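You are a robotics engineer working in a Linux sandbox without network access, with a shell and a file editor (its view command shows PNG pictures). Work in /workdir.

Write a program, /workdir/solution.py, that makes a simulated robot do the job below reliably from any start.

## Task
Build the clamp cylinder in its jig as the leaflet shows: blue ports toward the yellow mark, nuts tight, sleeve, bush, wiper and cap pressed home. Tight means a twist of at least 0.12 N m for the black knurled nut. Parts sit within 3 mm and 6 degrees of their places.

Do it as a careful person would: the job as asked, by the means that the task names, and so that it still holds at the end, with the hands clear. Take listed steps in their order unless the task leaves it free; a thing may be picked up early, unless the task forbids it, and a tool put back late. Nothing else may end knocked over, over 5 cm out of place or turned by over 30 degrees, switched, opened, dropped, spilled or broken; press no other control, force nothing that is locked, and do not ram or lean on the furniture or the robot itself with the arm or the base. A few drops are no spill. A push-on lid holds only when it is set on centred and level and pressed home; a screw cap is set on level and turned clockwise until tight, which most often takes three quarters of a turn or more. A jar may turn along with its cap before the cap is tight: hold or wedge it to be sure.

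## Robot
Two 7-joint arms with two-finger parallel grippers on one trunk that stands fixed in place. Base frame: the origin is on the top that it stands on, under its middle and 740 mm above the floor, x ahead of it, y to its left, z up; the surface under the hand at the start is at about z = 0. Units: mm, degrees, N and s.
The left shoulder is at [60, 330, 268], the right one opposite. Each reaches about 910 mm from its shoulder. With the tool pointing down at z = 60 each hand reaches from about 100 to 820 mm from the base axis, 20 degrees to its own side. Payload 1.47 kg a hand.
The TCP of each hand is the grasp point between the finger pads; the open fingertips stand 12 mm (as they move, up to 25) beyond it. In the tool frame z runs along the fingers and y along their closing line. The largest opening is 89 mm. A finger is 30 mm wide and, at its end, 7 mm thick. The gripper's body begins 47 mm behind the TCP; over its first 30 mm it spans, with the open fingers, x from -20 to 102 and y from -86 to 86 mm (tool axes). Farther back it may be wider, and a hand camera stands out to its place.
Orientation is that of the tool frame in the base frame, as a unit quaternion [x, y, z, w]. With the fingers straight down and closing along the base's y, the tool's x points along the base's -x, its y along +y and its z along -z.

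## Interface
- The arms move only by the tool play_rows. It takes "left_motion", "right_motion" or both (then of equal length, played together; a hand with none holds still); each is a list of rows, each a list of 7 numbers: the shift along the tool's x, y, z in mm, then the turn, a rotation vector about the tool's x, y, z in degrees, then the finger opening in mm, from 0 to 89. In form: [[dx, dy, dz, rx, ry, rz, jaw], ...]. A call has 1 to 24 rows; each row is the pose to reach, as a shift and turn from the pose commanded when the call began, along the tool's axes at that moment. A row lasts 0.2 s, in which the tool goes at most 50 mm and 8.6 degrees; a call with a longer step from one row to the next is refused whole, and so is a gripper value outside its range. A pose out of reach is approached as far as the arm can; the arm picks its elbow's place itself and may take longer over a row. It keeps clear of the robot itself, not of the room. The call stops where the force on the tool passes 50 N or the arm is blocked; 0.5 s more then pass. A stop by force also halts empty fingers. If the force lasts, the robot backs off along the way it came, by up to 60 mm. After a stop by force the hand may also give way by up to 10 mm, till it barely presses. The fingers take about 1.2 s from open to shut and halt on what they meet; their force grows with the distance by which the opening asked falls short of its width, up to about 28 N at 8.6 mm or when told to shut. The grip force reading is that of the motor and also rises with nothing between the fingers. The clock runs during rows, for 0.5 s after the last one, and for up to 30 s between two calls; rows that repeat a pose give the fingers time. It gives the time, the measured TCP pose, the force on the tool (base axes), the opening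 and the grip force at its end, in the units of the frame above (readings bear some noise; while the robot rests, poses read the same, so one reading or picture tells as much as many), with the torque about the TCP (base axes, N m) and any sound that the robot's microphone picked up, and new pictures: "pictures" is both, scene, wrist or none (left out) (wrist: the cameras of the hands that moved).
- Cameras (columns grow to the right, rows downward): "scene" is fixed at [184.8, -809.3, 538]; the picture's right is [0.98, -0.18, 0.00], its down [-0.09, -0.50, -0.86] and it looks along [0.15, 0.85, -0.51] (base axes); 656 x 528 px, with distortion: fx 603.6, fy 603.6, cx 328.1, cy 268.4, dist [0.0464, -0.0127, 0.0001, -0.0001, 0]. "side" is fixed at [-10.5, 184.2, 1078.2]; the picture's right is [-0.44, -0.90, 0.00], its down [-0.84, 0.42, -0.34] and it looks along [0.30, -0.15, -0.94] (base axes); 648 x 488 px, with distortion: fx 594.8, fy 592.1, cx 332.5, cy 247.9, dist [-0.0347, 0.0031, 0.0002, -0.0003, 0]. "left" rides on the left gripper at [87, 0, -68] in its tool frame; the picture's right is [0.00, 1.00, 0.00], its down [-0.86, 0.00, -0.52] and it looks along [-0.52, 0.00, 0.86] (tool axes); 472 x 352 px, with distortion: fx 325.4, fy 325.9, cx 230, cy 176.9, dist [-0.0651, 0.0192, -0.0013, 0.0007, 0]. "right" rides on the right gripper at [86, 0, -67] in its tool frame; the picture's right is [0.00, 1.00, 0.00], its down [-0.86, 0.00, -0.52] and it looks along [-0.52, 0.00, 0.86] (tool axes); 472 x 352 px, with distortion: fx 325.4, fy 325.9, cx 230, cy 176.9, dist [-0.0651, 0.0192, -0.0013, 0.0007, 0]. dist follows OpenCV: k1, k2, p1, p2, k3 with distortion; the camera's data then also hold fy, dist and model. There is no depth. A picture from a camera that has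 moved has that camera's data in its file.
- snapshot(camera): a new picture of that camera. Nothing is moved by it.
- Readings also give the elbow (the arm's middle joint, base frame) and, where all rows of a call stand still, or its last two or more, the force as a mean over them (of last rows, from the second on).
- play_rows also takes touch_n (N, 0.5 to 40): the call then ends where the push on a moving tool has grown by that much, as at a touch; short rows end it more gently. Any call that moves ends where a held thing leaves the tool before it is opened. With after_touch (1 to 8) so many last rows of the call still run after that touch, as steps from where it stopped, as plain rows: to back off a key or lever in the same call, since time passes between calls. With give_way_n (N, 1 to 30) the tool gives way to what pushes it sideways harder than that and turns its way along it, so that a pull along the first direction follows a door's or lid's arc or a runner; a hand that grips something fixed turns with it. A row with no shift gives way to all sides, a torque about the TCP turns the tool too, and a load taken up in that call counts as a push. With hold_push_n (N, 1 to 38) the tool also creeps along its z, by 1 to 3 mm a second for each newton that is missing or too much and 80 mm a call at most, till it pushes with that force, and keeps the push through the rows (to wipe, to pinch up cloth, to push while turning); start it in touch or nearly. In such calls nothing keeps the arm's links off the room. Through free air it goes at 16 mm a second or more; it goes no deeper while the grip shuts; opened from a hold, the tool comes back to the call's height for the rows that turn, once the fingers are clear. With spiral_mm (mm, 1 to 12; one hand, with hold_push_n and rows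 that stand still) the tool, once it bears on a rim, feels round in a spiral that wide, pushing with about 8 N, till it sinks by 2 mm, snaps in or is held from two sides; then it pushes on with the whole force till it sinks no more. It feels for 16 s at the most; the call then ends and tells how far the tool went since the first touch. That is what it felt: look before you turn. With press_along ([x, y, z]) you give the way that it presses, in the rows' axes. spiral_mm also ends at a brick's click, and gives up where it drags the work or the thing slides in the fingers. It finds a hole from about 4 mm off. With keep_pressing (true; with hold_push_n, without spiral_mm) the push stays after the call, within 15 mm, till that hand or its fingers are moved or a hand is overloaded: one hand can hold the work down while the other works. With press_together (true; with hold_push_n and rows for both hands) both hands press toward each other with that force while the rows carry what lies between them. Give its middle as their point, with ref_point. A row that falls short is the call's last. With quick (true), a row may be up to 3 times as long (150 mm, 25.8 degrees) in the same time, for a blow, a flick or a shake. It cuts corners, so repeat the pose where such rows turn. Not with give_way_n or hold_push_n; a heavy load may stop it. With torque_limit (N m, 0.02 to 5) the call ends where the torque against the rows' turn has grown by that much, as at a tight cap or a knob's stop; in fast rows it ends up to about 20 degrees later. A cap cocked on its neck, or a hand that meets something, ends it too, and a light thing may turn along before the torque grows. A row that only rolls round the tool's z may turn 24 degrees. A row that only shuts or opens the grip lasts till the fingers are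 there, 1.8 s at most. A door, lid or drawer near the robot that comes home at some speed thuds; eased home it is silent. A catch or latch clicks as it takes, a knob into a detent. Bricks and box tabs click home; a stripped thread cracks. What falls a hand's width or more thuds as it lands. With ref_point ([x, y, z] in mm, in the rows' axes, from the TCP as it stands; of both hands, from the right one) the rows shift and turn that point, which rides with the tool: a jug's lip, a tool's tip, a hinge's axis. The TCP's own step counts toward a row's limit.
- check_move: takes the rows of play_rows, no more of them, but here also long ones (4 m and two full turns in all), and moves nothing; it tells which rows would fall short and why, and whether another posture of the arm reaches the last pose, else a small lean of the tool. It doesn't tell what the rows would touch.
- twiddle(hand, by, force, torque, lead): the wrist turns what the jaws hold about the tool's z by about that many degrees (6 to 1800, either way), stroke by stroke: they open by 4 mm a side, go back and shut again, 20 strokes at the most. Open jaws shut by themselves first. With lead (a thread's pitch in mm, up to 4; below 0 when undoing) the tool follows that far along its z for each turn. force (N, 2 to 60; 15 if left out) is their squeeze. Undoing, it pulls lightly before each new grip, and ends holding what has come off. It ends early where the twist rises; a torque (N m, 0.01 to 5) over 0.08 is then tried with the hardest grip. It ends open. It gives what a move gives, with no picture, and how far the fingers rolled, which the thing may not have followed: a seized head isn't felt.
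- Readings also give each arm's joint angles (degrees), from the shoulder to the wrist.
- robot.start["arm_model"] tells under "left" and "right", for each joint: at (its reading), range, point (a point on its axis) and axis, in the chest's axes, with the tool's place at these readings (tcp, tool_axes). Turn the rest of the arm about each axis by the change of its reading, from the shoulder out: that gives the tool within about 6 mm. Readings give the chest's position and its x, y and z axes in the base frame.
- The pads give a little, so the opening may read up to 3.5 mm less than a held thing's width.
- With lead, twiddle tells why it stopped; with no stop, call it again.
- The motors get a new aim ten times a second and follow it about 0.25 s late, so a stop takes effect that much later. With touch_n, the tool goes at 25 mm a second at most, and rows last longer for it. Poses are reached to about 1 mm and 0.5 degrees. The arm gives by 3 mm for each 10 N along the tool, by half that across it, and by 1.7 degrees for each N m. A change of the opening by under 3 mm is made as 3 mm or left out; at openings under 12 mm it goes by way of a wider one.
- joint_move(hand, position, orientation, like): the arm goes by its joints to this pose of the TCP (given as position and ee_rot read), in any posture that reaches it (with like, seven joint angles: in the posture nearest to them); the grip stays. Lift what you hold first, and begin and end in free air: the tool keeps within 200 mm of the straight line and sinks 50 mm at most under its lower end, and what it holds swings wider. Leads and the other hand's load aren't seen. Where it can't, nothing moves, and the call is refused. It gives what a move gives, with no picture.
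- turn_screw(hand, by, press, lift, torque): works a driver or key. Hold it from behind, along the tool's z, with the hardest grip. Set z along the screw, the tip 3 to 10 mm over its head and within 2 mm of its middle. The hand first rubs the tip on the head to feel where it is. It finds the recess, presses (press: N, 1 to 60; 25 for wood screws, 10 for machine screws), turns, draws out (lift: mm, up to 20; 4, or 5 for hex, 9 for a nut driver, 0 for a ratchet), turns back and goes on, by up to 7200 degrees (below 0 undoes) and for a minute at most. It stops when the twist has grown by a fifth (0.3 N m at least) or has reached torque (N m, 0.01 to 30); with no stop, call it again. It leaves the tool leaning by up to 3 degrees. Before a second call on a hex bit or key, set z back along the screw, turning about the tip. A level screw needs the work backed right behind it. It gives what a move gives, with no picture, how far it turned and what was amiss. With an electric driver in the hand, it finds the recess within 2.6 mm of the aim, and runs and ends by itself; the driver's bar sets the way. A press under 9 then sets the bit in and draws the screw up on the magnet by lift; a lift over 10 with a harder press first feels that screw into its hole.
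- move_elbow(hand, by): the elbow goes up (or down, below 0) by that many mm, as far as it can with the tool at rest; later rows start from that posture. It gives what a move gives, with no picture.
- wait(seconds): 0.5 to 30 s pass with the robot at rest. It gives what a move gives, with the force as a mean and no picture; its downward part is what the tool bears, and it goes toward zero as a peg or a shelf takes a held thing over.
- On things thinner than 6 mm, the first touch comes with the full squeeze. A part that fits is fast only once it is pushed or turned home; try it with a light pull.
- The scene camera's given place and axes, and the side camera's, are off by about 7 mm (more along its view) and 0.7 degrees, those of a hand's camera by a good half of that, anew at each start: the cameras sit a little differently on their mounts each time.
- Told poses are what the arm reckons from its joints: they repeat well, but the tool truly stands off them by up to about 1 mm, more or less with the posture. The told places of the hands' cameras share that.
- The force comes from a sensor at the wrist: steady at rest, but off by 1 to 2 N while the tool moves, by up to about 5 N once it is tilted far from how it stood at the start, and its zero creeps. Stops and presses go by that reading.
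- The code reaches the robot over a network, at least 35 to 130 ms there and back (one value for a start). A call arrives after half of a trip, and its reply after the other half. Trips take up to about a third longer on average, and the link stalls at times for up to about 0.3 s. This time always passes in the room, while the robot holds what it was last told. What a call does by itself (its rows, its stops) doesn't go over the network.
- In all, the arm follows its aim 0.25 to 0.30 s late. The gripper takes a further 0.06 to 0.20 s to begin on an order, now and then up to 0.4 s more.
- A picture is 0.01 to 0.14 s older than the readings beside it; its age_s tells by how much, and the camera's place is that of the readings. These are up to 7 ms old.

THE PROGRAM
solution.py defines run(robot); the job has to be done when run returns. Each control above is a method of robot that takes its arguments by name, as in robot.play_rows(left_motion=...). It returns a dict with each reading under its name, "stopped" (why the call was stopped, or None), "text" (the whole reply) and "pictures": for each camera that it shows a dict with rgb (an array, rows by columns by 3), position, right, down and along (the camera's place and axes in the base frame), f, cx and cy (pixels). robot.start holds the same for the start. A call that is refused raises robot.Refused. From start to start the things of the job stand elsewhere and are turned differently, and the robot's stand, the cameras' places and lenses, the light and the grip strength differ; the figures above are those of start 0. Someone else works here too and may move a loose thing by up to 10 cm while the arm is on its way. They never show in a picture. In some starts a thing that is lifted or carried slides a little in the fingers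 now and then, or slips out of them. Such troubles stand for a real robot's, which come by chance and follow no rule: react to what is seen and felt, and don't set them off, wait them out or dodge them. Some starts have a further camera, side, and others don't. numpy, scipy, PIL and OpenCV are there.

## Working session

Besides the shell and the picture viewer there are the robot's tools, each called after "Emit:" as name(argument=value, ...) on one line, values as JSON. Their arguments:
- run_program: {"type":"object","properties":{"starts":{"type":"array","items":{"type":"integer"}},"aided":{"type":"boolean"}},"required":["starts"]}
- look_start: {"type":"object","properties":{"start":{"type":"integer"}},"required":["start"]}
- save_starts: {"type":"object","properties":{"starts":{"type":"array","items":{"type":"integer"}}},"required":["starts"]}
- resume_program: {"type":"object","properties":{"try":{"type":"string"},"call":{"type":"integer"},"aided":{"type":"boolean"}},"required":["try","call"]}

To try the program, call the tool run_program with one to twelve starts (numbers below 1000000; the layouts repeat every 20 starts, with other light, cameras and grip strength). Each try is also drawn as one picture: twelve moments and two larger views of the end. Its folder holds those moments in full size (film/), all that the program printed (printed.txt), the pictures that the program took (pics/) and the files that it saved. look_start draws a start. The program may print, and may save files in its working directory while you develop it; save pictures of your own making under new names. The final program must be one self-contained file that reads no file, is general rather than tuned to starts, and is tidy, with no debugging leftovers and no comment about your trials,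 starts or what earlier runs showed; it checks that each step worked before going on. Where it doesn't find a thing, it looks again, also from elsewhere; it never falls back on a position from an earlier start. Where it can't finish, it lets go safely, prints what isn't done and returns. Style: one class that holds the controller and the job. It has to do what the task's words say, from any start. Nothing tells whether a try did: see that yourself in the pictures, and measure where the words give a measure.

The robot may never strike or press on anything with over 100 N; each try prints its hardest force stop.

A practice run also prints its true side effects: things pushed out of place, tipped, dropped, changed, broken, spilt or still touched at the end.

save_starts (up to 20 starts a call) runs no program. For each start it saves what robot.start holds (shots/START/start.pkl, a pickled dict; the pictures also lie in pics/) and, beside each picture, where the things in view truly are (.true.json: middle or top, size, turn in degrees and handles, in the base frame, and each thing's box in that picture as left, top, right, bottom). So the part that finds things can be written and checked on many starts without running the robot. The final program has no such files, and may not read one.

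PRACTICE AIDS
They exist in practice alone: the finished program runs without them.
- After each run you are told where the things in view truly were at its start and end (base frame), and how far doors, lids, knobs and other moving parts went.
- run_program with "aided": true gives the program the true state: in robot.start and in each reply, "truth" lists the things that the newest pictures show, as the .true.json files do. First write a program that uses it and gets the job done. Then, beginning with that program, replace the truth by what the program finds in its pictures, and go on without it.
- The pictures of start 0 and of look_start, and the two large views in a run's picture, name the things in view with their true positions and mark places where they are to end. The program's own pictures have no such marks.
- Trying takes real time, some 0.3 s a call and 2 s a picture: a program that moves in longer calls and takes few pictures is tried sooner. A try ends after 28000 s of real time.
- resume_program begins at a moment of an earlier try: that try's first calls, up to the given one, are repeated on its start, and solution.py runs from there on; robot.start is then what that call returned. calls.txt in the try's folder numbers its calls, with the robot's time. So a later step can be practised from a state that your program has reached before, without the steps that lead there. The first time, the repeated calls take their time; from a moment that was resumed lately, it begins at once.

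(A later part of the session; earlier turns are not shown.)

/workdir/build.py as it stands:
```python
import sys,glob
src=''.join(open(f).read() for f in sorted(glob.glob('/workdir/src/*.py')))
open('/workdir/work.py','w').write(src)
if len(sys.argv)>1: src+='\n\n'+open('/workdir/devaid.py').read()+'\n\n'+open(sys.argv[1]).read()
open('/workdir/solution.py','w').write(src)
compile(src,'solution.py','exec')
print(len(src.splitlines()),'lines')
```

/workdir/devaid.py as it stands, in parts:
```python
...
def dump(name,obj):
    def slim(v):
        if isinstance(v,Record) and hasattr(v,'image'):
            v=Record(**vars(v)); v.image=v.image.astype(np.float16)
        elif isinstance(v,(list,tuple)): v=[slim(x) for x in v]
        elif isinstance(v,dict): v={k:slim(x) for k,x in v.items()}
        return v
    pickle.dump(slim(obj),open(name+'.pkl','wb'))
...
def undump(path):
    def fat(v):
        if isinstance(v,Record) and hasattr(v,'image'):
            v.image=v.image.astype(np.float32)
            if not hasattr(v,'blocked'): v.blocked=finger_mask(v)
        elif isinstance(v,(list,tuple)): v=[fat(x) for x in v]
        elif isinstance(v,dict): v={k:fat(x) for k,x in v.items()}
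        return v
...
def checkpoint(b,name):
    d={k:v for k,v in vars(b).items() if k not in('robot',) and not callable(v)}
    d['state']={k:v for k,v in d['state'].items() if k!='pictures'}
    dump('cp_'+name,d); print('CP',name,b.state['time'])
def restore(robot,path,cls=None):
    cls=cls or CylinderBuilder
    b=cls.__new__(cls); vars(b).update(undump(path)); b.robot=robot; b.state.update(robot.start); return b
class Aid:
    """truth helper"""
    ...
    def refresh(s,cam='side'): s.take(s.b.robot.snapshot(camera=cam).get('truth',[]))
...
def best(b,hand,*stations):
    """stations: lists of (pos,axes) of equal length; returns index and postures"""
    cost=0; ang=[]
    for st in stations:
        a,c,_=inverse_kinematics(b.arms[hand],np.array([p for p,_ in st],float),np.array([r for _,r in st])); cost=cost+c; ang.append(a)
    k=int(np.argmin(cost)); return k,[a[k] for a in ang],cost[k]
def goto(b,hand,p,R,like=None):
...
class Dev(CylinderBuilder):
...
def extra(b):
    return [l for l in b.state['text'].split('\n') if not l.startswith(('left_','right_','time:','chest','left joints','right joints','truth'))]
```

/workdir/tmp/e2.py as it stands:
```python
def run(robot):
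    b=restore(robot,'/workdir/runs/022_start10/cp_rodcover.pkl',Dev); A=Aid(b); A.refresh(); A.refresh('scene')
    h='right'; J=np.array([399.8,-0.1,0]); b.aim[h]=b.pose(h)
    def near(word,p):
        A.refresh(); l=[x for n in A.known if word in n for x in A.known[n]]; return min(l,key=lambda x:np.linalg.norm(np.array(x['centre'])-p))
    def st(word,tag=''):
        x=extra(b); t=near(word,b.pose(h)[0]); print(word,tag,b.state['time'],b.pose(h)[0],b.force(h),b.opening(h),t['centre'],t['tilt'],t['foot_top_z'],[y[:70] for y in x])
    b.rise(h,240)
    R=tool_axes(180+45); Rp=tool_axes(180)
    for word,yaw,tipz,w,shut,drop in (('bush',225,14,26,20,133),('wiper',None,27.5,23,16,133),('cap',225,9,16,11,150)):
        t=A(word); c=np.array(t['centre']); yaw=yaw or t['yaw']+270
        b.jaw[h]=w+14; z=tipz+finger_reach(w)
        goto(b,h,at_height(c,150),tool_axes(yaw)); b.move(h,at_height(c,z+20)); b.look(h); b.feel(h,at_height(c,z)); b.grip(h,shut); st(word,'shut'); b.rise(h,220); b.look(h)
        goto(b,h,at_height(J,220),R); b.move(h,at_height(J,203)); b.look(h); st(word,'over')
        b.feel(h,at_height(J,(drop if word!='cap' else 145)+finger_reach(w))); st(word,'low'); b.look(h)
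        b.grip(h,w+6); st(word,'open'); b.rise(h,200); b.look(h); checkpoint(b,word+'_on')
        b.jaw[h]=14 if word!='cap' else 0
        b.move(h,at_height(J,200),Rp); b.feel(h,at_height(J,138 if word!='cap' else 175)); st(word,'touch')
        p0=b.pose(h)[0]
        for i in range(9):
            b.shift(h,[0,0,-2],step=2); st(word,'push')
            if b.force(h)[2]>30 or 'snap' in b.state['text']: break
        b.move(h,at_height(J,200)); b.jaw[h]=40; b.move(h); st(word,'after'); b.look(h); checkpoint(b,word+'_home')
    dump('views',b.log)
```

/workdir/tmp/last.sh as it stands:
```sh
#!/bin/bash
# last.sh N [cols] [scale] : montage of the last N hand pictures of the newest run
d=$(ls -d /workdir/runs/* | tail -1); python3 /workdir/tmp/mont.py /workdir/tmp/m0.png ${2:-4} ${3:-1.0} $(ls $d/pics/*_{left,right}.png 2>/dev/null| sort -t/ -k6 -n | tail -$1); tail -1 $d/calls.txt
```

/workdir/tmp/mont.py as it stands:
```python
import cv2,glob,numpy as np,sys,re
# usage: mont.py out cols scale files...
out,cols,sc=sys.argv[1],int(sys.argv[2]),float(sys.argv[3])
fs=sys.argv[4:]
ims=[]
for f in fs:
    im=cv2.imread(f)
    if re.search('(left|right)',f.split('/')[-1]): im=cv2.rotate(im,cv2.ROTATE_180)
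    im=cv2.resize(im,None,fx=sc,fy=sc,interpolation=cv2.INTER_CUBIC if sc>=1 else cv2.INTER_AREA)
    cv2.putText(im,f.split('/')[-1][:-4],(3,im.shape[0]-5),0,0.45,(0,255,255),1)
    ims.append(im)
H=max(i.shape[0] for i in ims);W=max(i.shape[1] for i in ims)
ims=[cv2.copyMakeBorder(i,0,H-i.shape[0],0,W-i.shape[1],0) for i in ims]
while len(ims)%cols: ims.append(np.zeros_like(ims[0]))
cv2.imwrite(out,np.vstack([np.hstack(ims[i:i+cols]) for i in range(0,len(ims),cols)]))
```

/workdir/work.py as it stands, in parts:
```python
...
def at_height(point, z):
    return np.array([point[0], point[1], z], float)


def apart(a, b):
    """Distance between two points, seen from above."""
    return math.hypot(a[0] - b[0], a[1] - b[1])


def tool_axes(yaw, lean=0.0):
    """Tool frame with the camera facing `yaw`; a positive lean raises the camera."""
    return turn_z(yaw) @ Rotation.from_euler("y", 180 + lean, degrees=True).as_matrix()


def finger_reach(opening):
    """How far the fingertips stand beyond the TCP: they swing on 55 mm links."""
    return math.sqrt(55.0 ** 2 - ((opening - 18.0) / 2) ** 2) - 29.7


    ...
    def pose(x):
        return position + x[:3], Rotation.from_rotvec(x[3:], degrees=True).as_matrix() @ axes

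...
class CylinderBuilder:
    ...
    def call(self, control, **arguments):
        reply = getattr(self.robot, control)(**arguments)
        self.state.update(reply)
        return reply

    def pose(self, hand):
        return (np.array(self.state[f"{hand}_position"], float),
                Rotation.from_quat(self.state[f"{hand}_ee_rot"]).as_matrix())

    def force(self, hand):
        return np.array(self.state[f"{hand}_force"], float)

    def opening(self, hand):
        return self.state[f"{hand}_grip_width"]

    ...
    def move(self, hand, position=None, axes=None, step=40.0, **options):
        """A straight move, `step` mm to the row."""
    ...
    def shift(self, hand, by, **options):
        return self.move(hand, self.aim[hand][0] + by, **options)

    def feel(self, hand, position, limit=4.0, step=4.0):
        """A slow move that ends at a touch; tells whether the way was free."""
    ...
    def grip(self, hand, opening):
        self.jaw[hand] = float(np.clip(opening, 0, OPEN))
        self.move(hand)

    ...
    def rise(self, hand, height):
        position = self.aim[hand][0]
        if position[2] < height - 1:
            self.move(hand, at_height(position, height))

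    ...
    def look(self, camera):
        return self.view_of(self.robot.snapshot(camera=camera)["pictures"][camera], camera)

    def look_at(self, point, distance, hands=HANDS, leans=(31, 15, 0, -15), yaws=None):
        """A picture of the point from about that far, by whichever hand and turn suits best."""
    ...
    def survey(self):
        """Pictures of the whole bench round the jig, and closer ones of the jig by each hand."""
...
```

```bash
cd /workdir && python3 - <<'E'
s=open('tmp/e2.py').read()
s=s.replace("('bush',225,","('bush',135,").replace("('cap',225,","('cap',100,")
s=s.replace("b.grip(h,shut); st(word,'shut')","print(b.state['text'][:0],b.state['right_joint angles']); b.grip(h,shut); st(word,'shut'); assert b.opening(h)>w-2")
s=s.replace("st(word,'push')","i%3 or st(word,'push')").replace("        b.move(h,at_height(J,200)); b.jaw","        st(word,'end'); b.move(h,at_height(J,200)); b.jaw")
open('tmp/e2.py','w').write(s)
E
python3 build.py tmp/e2.py
```

```text
744 lines
```

Emit:
resume_program(try="022_start10", call=304, aided=true)

```text
start 10: the program crashed; ended at 360 s after 79 calls; force stops 0; side effects: none; picture: runs/035_start10/film.png
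truly, at the start (base frame, mm): end cover middle [452.0, 128.0, 59.0], turned 139.0 degrees; piston rod middle [331.0, 156.0, 64.0], turned -71.0 degrees; black gasket middle [462.0, 361.0, 28.0], turned -88.0 degrees; black gasket middle [465.0, 277.0, 28.0], turned -88.0 degrees; blue piston seal middle [372.0, 358.0, 29.0], turned -88.0 degrees; white guide ring middle [375.0, 274.0, 29.0], turned -88.0 degrees; dark piston plate middle [552.0, 364.0, 29.0], turned -88.0 degrees; cylinder barrel middle [275.0, 46.0, 28.0], turned -5.0 degrees; rod cover middle [542.0, -100.0, 14.0], turned 158.0 degrees; brass cushion sleeve middle [536.0, 8.0, 7.0], turned -136.0 degrees; bronze rod bush middle [301.0, -88.0, 12.0], turned -131.0 degrees; green wiper ring middle [491.0, -300.0, 30.0], turned -96.0 degrees; red thread cap middle [227.0, -317.0, 9.0], turned -56.0 degrees; black knurled nut middle [228.0, -24.0, 8.0], turned -36.0 degrees; black knurled nut middle [447.0, -150.0, 8.0], turned 141.0 degrees; black knurled nut middle [405.0, -247.0, 26.0], turned 114.0 degrees
truly, at the end (base frame, mm): end cover middle [400.0, 0.0, 69.0], turned -90.0 degrees; piston rod middle [400.0, 0.0, 91.0], turned -38.0 degrees; black gasket middle [401.0, 0.0, 92.0], turned -90.0 degrees; black gasket middle [400.0, 0.0, 32.0], turned -89.0 degrees; cylinder barrel middle [400.0, 1.0, 62.0], turned 56.0 degrees; rod cover middle [401.0, 1.0, 99.0], turned -90.0 degrees; bronze rod bush middle [401.0, 1.0, 112.0], turned -40.0 degrees; green wiper ring middle [401.0, 1.0, 127.0], turned -45.0 degrees; red thread cap middle [227.0, -317.0, 9.0], turned -56.0 degrees; black knurled nut middle [228.0, -24.0, 8.0], turned -36.0 degrees; black knurled nut middle [447.0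, -150.0, 8.0], turned 141.0 degrees; black knurled nut middle [408.0, -245.0, 25.0], turned 29.0 degrees; black knurled nut middle [222.0, -208.0, 8.0], turned -21.0 degrees; grey parts board middle [464.0, -272.0, 14.0], turned -96.0 degrees
.0] 0 [101.0, 124.0] []
CP bush_on 310.3
bush touch 316.4 [400.4   0.1 148.9] [-0.3  0.1  2.4] 14.4 [400.0, 0.0, 113.0] 0 [101.0, 124.0] []
bush push 317.2 [400.6   0.3 148.8] [-1.5 -1.   6. ] 14.4 [401.0, 0.0, 113.0] 0 [101.0, 124.0] []
bush push 319.6 [401.3   1.  148.7] [-3.8 -2.8 15.9] 14.4 [401.0, 1.0, 113.0] 0 [101.0, 124.0] []
bush end 321.6 [401.5   0.8 147.5] [-5.5 -6.1 22.1] 12.0 [401.0, 1.0, 112.0] 0 [100.0, 123.0] ['heard: snap']
bush after 323.8 [399.2  -0.6 199.6] [-0.3  0.3  0. ] 39.6 [400.0, 1.0, 112.0] 0 [100.0, 123.0] []
CP bush_home 323.8
 [20.7, 11.2, -16.3, 136.5, 5.2, 33.0, 6.1]
wiper shut 331.4 [ 490.7 -300.2   53.1] [-0.2  0.1  0.5] 22.8 [491.0, -300.0, 30.0] 1 [26.0, 34.0] []
wiper over 336.5 [399.8   0.3 202.7] [0.  0.1 0.1] 22.8 [400.0, 1.0, 180.0] 1 [176.0, 184.0] []
wiper low 339.6 [399.9   0.3 158.2] [-0.2  0.2  0.2] 22.8 [400.0, 0.0, 136.0] 1 [131.0, 140.0] []
wiper open 341.2 [399.8   0.3 158.1] [-0.2  0.3  0.2] 29.3 [400.0, 0.0, 128.0] 0 [124.0, 132.0] []
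CP wiper_on 342.2
wiper touch 347.9 [400.    0.3 156.7] [-0.3 -0.1  2.4] 13.9 [401.0, 1.0, 128.0] 0 [124.0, 132.0] []
wiper push 348.7 [400.2   0.5 156.5] [-1.2 -0.9  6.2] 13.9 [401.0, 1.0, 128.0] 0 [124.0, 132.0] []
wiper push 351.1 [400.5   0.7 155.5] [-4.  -2.9 14.4] 14.4 [401.0, 1.0, 127.0] 0 [123.0, 131.0] ['heard: snap']
wiper end 351.1 [400.5   0.7 155.5] [-4.  -2.9 14.4] 14.4 [401.0, 1.0, 127.0] 0 [123.0, 131.0] ['heard: snap']
wiper after 353.3 [399.6  -0.4 200.3] [-0.1  0.   0.3] 40.1 [401.0, 1.0, 127.0] 0 [123.0, 131.0] []
CP wiper_home 353.3
 [50.1, -115.7, -85.9, 181.3, -85.5, 115.6, 131.5]
cap shut 359.6 [ 228.4 -316.8   51.2] [-0.1  0.   0.1] 11.3 [227.0, -317.0, 9.0] 0 [0.0, 18.0] []
Traceback (most recent call last):
  File "solution.py", line 733, in run
    goto(b,h,at_height(c,150),tool_axes(yaw)); b.move(h,at_height(c,z+20)); b.look(h); b.feel(h,at_height(c,z)); print(b.state['text'][:0],b.state['right_joint angles']); b.grip(h,shut); st(word,'shut'); assert b.opening(h)>w-2; b.rise(h,220); b.look(h)
                                                                                                                                                                                                                   ^^^^^^^^^^^^^^^^
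AssertionError
```

```bash
cd /workdir && cut -c1-170 runs/035_start10/printed.txt | head -16
```

```text
 [43.1, -0.9, 1.9, 155.2, 0.1, 25.8, 89.8]
bush shut 299.5 [301.5 -88.4  40. ] [-0.2 -0.1  0.4] 25.9 [302.0, -88.0, 12.0] 0 [0.0, 23.0] []
bush over 304.5 [400.5   0.  203.6] [-0.1  0.1 -0.3] 25.9 [400.0, 0.0, 175.0] 0 [164.0, 187.0] []
bush low 307.5 [400.4   0.2 158.6] [-0.3  0.3 -0.2] 25.9 [400.0, 0.0, 130.0] 0 [119.0, 142.0] []
bush open 309.3 [400.4   0.2 158.2] [-0.1  0.2  0.4] 32.4 [400.0, 0.0, 113.0] 0 [101.0, 124.0] []
CP bush_on 310.3
bush touch 316.4 [400.4   0.1 148.9] [-0.3  0.1  2.4] 14.4 [400.0, 0.0, 113.0] 0 [101.0, 124.0] []
bush push 317.2 [400.6   0.3 148.8] [-1.5 -1.   6. ] 14.4 [401.0, 0.0, 113.0] 0 [101.0, 124.0] []
bush push 319.6 [401.3   1.  148.7] [-3.8 -2.8 15.9] 14.4 [401.0, 1.0, 113.0] 0 [101.0, 124.0] []
bush end 321.6 [401.5   0.8 147.5] [-5.5 -6.1 22.1] 12.0 [401.0, 1.0, 112.0] 0 [100.0, 123.0] ['heard: snap']
bush after 323.8 [399.2  -0.6 199.6] [-0.3  0.3  0. ] 39.6 [400.0, 1.0, 112.0] 0 [100.0, 123.0] []
CP bush_home 323.8
 [20.7, 11.2, -16.3, 136.5, 5.2, 33.0, 6.1]
wiper shut 331.4 [ 490.7 -300.2   53.1] [-0.2  0.1  0.5] 22.8 [491.0, -300.0, 30.0] 1 [26.0, 34.0] []
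wiper over 336.5 [399.8   0.3 202.7] [0.  0.1 0.1] 22.8 [400.0, 1.0, 180.0] 1 [176.0, 184.0] []
wiper low 339.6 [399.9   0.3 158.2] [-0.2  0.2  0.2] 22.8 [400.0, 0.0, 136.0] 1 [131.0, 140.0] []
```

```bash
cd /workdir
grep -n " 353\.[0-9] s" runs/035_start10/calls.txt; cat > tmp/e2.py <<'E'
def run(robot):
    b=restore(robot,'/workdir/runs/035_start10/cp_wiper_home.pkl',Dev); A=Aid(b); A.refresh(); A.refresh('scene')
    h='left'; J=b.jig_by[h]; print(J)
    def near(word,p):
        A.refresh(); l=[x for n in A.known if word in n for x in A.known[n]]; return min(l,key=lambda x:np.linalg.norm(np.array(x['centre'])-p))
    def st(word,tag=''):
        x=extra(b); t=near(word,b.pose(h)[0]); print(word,tag,b.state['time'],b.pose(h)[0],b.force(h),b.opening(h),t['centre'],t['tilt'],t['foot_top_z'],[y[:70] for y in x])
    word,tipz,w,shut='cap',9,16,11
    t=A(word); c=np.array(t['centre']); b.jaw[h]=w+14; z=tipz+finger_reach(w)
    ys=list(range(150,300,15)); k,(a,),cost=best(b,h,[(at_height(c,40),tool_axes(y)) for y in ys]); yaw=ys[k]; print(yaw,cost)
    goto(b,h,at_height(c,170),tool_axes(yaw)); b.move(h,at_height(c,z+40)); b.look(h); b.move(h,at_height(c,z+20)); b.look(h); b.feel(h,at_height(c,z)); b.grip(h,shut); st(word,'shut'); assert b.opening(h)>w-3; b.rise(h,220); b.look(h)
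    R=tool_axes(0)
    goto(b,h,at_height(J,220),R); b.move(h,at_height(J,203)); b.look(h); st(word,'over'); checkpoint(b,'cap_over')
    b.feel(h,at_height(J,145+finger_reach(w))); st(word,'low'); b.look(h)
    b.grip(h,w+6); st(word,'open'); b.rise(h,205); b.look(h); checkpoint(b,word+'_on')
    b.grip(h,0); b.feel(h,at_height(J,175)); st(word,'touch')
    r=b.call('play_rows',left_motion=[[0,0,0,0,0,0,0]]*12,hold_push_n=25,give_way_n=2); st(word,'push')
    b.shift(h,[0,0,30]); st(word,'after'); b.jaw[h]=40; b.move(h); b.look(h); checkpoint(b,word+'_home')
    dump('views',b.log)
E
python3 build.py tmp/e2.py
```

```text
375:375 353.3 s play_rows
376:376 353.3 s snapshot
377:377 353.4 s snapshot
739 lines
```

Emit:
resume_program(try="035_start10", call=377, aided=true)

```text
start 10: the program ran to its end; ended at 393 s after 38 calls; force stops 0; side effects: none; picture: runs/036_start10/film.png
truly, at the start (base frame, mm): end cover middle [452.0, 128.0, 59.0], turned 139.0 degrees; piston rod middle [331.0, 156.0, 64.0], turned -71.0 degrees; black gasket middle [462.0, 361.0, 28.0], turned -88.0 degrees; black gasket middle [465.0, 277.0, 28.0], turned -88.0 degrees; blue piston seal middle [372.0, 358.0, 29.0], turned -88.0 degrees; white guide ring middle [375.0, 274.0, 29.0], turned -88.0 degrees; dark piston plate middle [552.0, 364.0, 29.0], turned -88.0 degrees; cylinder barrel middle [275.0, 46.0, 28.0], turned -5.0 degrees; rod cover middle [542.0, -100.0, 14.0], turned 158.0 degrees; brass cushion sleeve middle [536.0, 8.0, 7.0], turned -136.0 degrees; bronze rod bush middle [301.0, -88.0, 12.0], turned -131.0 degrees; green wiper ring middle [491.0, -300.0, 30.0], turned -96.0 degrees; red thread cap middle [227.0, -317.0, 9.0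], turned -56.0 degrees; black knurled nut middle [228.0, -24.0, 8.0], turned -36.0 degrees; black knurled nut middle [447.0, -150.0, 8.0], turned 141.0 degrees; black knurled nut middle [405.0, -247.0, 26.0], turned 114.0 degrees
truly, at the end (base frame, mm): end cover middle [400.0, 0.0, 69.0], turned -90.0 degrees; piston rod middle [400.0, 0.0, 91.0], turned -38.0 degrees; black gasket middle [401.0, 0.0, 92.0], turned -91.0 degrees; black gasket middle [400.0, 0.0, 32.0], turned -89.0 degrees; cylinder barrel middle [400.0, 0.0, 62.0], turned 56.0 degrees; rod cover middle [401.0, 0.0, 99.0], turned -90.0 degrees; bronze rod bush middle [401.0, 0.0, 112.0], turned -40.0 degrees; green wiper ring middle [401.0, 0.0, 127.0], turned -45.0 degrees; red thread cap middle [400.0, 0.0, 150.0], turned 154.0 degrees; black knurled nut middle [228.0, -24.0, 8.0], turned -36.0 degrees; black knurled nut middle [447.0, -150.0, 8.0], turned 141.0 degrees; black knurled nut middle [408.0, -245.0, 25.0], turned 29.0 degrees; black knurled nut middle [222.0, -208.0, 8.0], turned -21.0 degrees; grey parts board middle [464.0, -272.0, 14.0], turned -96.0 degrees; leaflet middle [726.0, 84.0, 133.0], turned -89.0 degrees; grey parts board middle [458.0, 319.0, 13.0], turned -88.0 degrees
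[400.2  -0.2   0. ]
150 0.025139156951582673
cap shut 370.1 [ 227.2 -317.4   34.9] [ 0.4 -0.7 -0.7] 16.1 [227.0, -317.0, 9.0] 1 [0.0, 18.0] []
cap over 376.9 [399.9  -0.3 203. ] [ 0.5 -0.3 -0.5] 16.1 [400.0, 0.0, 177.0] 1 [168.0, 186.0] []
CP cap_over 376.9
cap low 382.1 [400.7  -0.3 176. ] [-0.2  0.9  2. ] 16.1 [401.0, 0.0, 150.0] 1 [141.0, 159.0] []
cap open 383.1 [399.8  -0.7 174.9] [ 0.1 -0.2 -0.6] 22.1 [400.0, 1.0, 150.0] 0 [141.0, 159.0] []
CP cap_on 383.9
cap touch 388.1 [400.2  -0.5 183.9] [-0.4 -0.3  1.9] 0.0 [400.0, 0.0, 150.0] 0 [141.0, 159.0] []
cap push 391.1 [400.3  -0.5 183.5] [-0.9  1.4 24.4] 0.0 [401.0, 0.0, 150.0] 0 [141.0, 159.0] []
cap after 391.9 [396.3   3.4 196.4] [ 0.3 -0.2 -1.2] 0.0 [400.0, 0.0, 150.0] 0 [141.0, 159.0] []
CP cap_home 393.3
```

```bash
cd /workdir && tmp/last.sh 8 4 0.9
```

```text
415 393.4 s snapshot
```

View /workdir/tmp/m0.png

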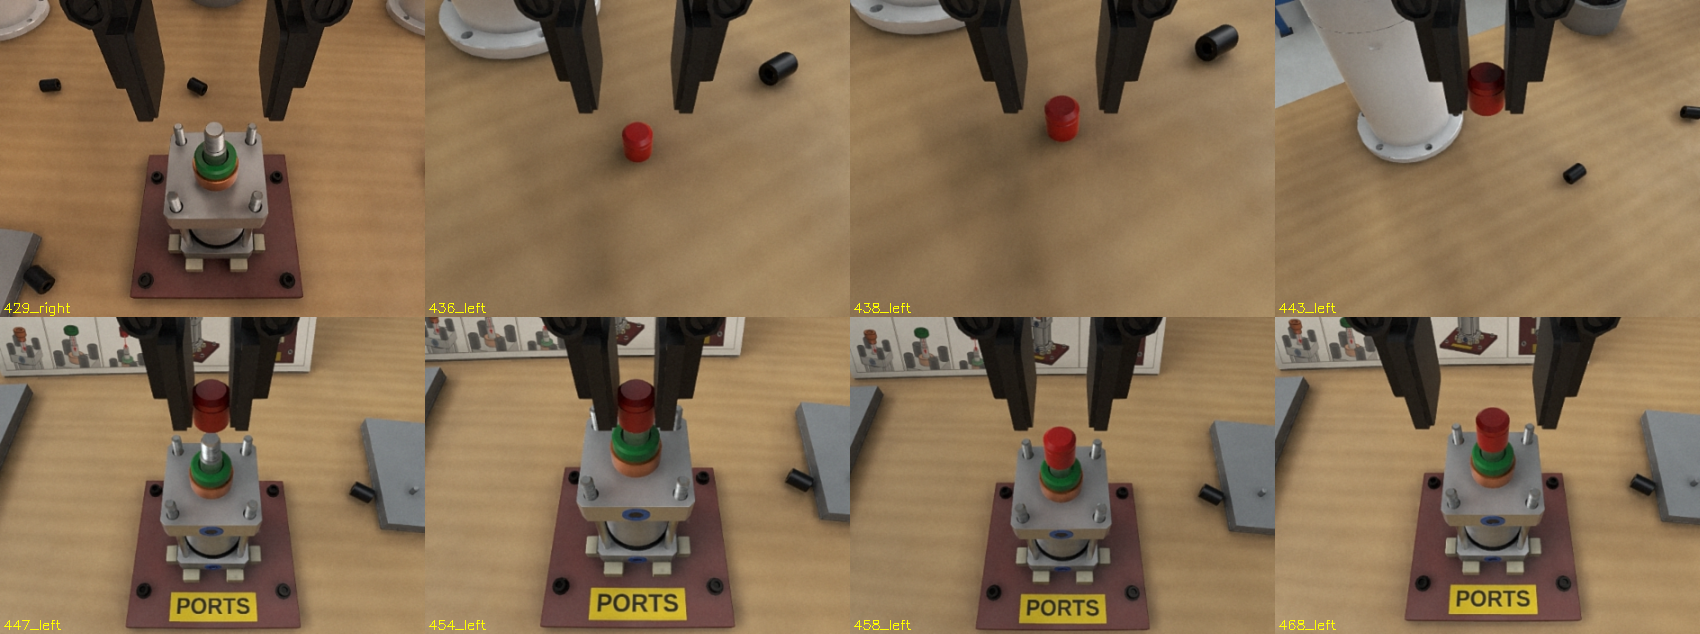

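```bash
cd /workdir && grep -n " 37[67]\.[0-9] s" runs/036_start10/calls.txt; python3 - <<'E'
s=open('devaid.py').read()
s=s.replace("""    log=[]
""","""    log=[]
    def call(s,control,**k):
        r=super().call(control,**k)
        if 'heard' in r['text']: print('   HEARD',r['time'],[l for l in r['text'].split('\\n') if 'heard' in l],r.get('heard'))
        return r
""")
open('devaid.py','w').write(s)
E
cat > tmp/e2.py <<'E'
def run(robot):
    b=restore(robot,'/workdir/runs/036_start10/cp_cap_over.pkl',Dev); A=Aid(b); A.refresh(); A.refresh('scene')
    h='left'; J=b.jig_by[h]; print(J)
    def near(word,p):
        A.refresh(); l=[x for n in A.known if word in n for x in A.known[n]]; return min(l,key=lambda x:np.linalg.norm(np.array(x['centre'])-p))
    def st(word,tag=''):
        x=extra(b); t=near(word,b.pose(h)[0]); print(word,tag,b.state['time'],b.pose(h)[0],b.force(h),b.opening(h),t['centre'],t['tilt'],t['foot_top_z'],[y[:70] for y in x])
    word,tipz,w,shut='cap',9,16,11
    b.feel(h,at_height(J,178)); st(word,'low')
    b.grip(h,w+6); st(word,'open'); b.rise(h,205)
    b.grip(h,0); b.feel(h,at_height(J,175),2,2); st(word,'touch')
    for n in (6,12,18,26,33):
        r=b.call('play_rows',left_motion=[[0,0,0,0,0,0,0]]*10,hold_push_n=n); st(word,'push')
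    b.shift(h,[0,0,30]); st(word,'after'); b.aim[h]=(b.pose(h)[0],b.aim[h][1]); b.jaw[h]=30; b.move(h,at_height(J,200)); b.move(h,at_height(J,175)); b.grip(h,11); st(word,'grip')
    for i in range(3): b.shift(h,[0,0,1.5]); st(word,'pull')
    b.grip(h,30); b.rise(h,220); st(word,'end')
    dump('views',b.log)
E
python3 build.py tmp/e2.py
```

```text
392:392 376.2 s joint_move
393:393 376.9 s play_rows
394:394 377.0 s snapshot
395:395 377.1 s snapshot
741 lines
```

Emit:
resume_program(try="036_start10", call=395, aided=true)

```text
start 10: the program ran to its end; ended at 408 s after 36 calls; force stops 0; side effects: none; picture: runs/037_start10/film.png
truly, at the start (base frame, mm): end cover middle [452.0, 128.0, 59.0], turned 139.0 degrees; piston rod middle [331.0, 156.0, 64.0], turned -71.0 degrees; black gasket middle [462.0, 361.0, 28.0], turned -88.0 degrees; black gasket middle [465.0, 277.0, 28.0], turned -88.0 degrees; blue piston seal middle [372.0, 358.0, 29.0], turned -88.0 degrees; white guide ring middle [375.0, 274.0, 29.0], turned -88.0 degrees; dark piston plate middle [552.0, 364.0, 29.0], turned -88.0 degrees; cylinder barrel middle [275.0, 46.0, 28.0], turned -5.0 degrees; rod cover middle [542.0, -100.0, 14.0], turned 158.0 degrees; brass cushion sleeve middle [536.0, 8.0, 7.0], turned -136.0 degrees; bronze rod bush middle [301.0, -88.0, 12.0], turned -131.0 degrees; green wiper ring middle [491.0, -300.0, 30.0], turned -96.0 degrees; red thread cap middle [227.0, -317.0, 9.0], turned -56.0 degrees; black knurled nut middle [228.0, -24.0, 8.0], turned -36.0 degrees; black knurled nut middle [447.0, -150.0, 8.0], turned 141.0 degrees; black knurled nut middle [405.0, -247.0, 26.0], turned 114.0 degrees
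truly, at the end (base frame, mm): end cover middle [400.0, 0.0, 69.0], turned -90.0 degrees; piston rod middle [401.0, 0.0, 91.0], turned -37.0 degrees; black gasket middle [401.0, -1.0, 92.0], turned -91.0 degrees; black gasket middle [401.0, 0.0, 32.0], turned -89.0 degrees; cylinder barrel middle [401.0, 0.0, 62.0], turned 56.0 degrees; rod cover middle [401.0, 0.0, 99.0], turned -90.0 degrees; bronze rod bush middle [401.0, 0.0, 112.0], turned -40.0 degrees; green wiper ring middle [401.0, 0.0, 127.0], turned -45.0 degrees; red thread cap middle [401.0, 0.0, 150.0], turned 164.0 degrees; black knurled nut middle [228.0, -24.0, 8.0], turned -36.0 degrees; black knurled nut middle [447.0, -150.0, 8.0], turned 141.0 degrees; black knurled nut middle [408.0, -245.0, 25.0], turned 29.0 degrees; black knurled nut middle [222.0, -208.0, 8.0], turned -21.0 degrees; grey parts board middle [464.0, -272.0, 14.0], turned -96.0 degrees; leaflet middle [726.0, 84.0, 133.0], turned -89.0 degrees; grey parts board middle [458.0, 319.0, 13.0], turned -88.0 degrees
[400.2  -0.2   0. ]
cap low 379.1 [400.4   0.2 178.2] [ 0.9  0.  -0.1] 16.1 [399.0, 0.0, 154.0] 1 [144.0, 163.0] []
cap open 380.1 [399.7  -0.3 177.9] [ 0.3 -0.6 -0.7] 21.6 [400.0, 0.0, 151.0] 0 [142.0, 160.0] []
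cap touch 385.8 [400.4  -0.6 185. ] [-0.5  0.1  1.8] 0.0 [401.0, 0.0, 151.0] 0 [142.0, 160.0] []
cap push 388.4 [400.9  -1.4 184.8] [-1.1  0.7  6.5] 0.0 [401.0, -1.0, 151.0] 1 [142.0, 160.0] []
   HEARD 391.0 ['heard: snap'] snap
cap push 391.0 [401.4  -2.2 183.9] [-1.6  1.6 12.8] 0.0 [402.0, -1.0, 150.0] 2 [141.0, 160.0] ['heard: snap']
cap push 393.6 [401.8  -2.5 183.9] [-2.9  1.6 17.3] 0.0 [402.0, -2.0, 150.0] 2 [141.0, 160.0] []
cap push 396.2 [402.5  -3.  183.6] [-5.9  4.  25.9] 0.0 [402.0, -2.0, 150.0] 3 [141.0, 160.0] []
cap push 398.8 [402.6  -3.2 183.6] [-8.   5.9 32.5] 0.0 [402.0, -2.0, 150.0] 3 [141.0, 160.0] []
cap after 399.6 [400.7  -1.  193. ] [-0.1 -0.7 -0.9] 0.0 [401.0, -1.0, 150.0] 0 [141.0, 159.0] []
cap grip 403.1 [399.9  -0.  174.9] [ 0.4 -0.8 -0.6] 15.6 [401.0, 0.0, 150.0] 0 [141.0, 159.0] []
cap pull 403.9 [399.8   0.2 175. ] [ 0.7 -0.7 -2.5] 15.6 [401.0, 0.0, 150.0] 0 [141.0, 159.0] []
cap pull 404.7 [399.7   0.2 176.9] [ 0.6 -0.7 -3.4] 15.6 [401.0, 0.0, 152.0] 0 [143.0, 161.0] []
cap pull 405.5 [399.7   0.2 178.2] [ 0.8 -0.6 -3.4] 15.6 [401.0, 0.0, 154.0] 0 [144.0, 163.0] []
cap end 407.5 [399.1   0.4 220.2] [ 0.   0.  -0.5] 30.0 [401.0, 0.0, 150.0] 0 [141.0, 159.0] []
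```

```bash
cd /workdir
df -h /workdir | tail -1; du -sh runs shots; python3 - <<'E'
s=open('devaid.py').read()
s=s.replace("v=Record(**vars(v)); v.image=v.image.astype(np.float16)","v=Record(**vars(v)); v.scale=max(1,v.image.max()/255); v.image=cv2.imencode('.png',(v.image/v.scale).round().astype(np.uint8))[1]; del v.blocked")
s=s.replace("            v.image=v.image.astype(np.float32)\n","            v.image=v.image.astype(np.float32) if v.image.ndim==3 else cv2.imdecode(v.image,1).astype(np.float32)*np.float32(v.scale)\n")
open('devaid.py','w').write(s)
E
cat > tmp/e2.py <<'E'
def run(robot):
    b=Dev(robot); t0=time.process_time()
    views=b.survey()
    things=[]
    for l in [robot.start['truth']]+[v.truth for v in views]:
        for t in l:
            if not any(o['name']==t['name'] and apart(o['centre'],t['centre'])<8 for o in things): things.append(t)
    close=[]
    for t in sorted(things,key=lambda t:t['centre'][1]*(1 if 'left' in b.parked else -1)):
        if 'board' in t['name'] or 'leaflet' in t['name']: continue
        if t['centre'][2]>40: d=300
        else: d=270
        v=b.look_at(np.array(t['centre'],float),d,leans=(0,-10,15))
        if v: v.tag=t; close.append(v)
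    dump('survey',dict(views=views,close=close,things=things,jig=b.jig,jig_by=b.jig_by,mount=b.mount,arms=b.arms))
    print(len(views),len(close),b.jig,round(time.process_time()-t0))
E
python3 build.py tmp/e2.py
```

```text
/dev/vda        252G  2.3G   79G   3% /
663M	runs
169M	shots
740 lines
```

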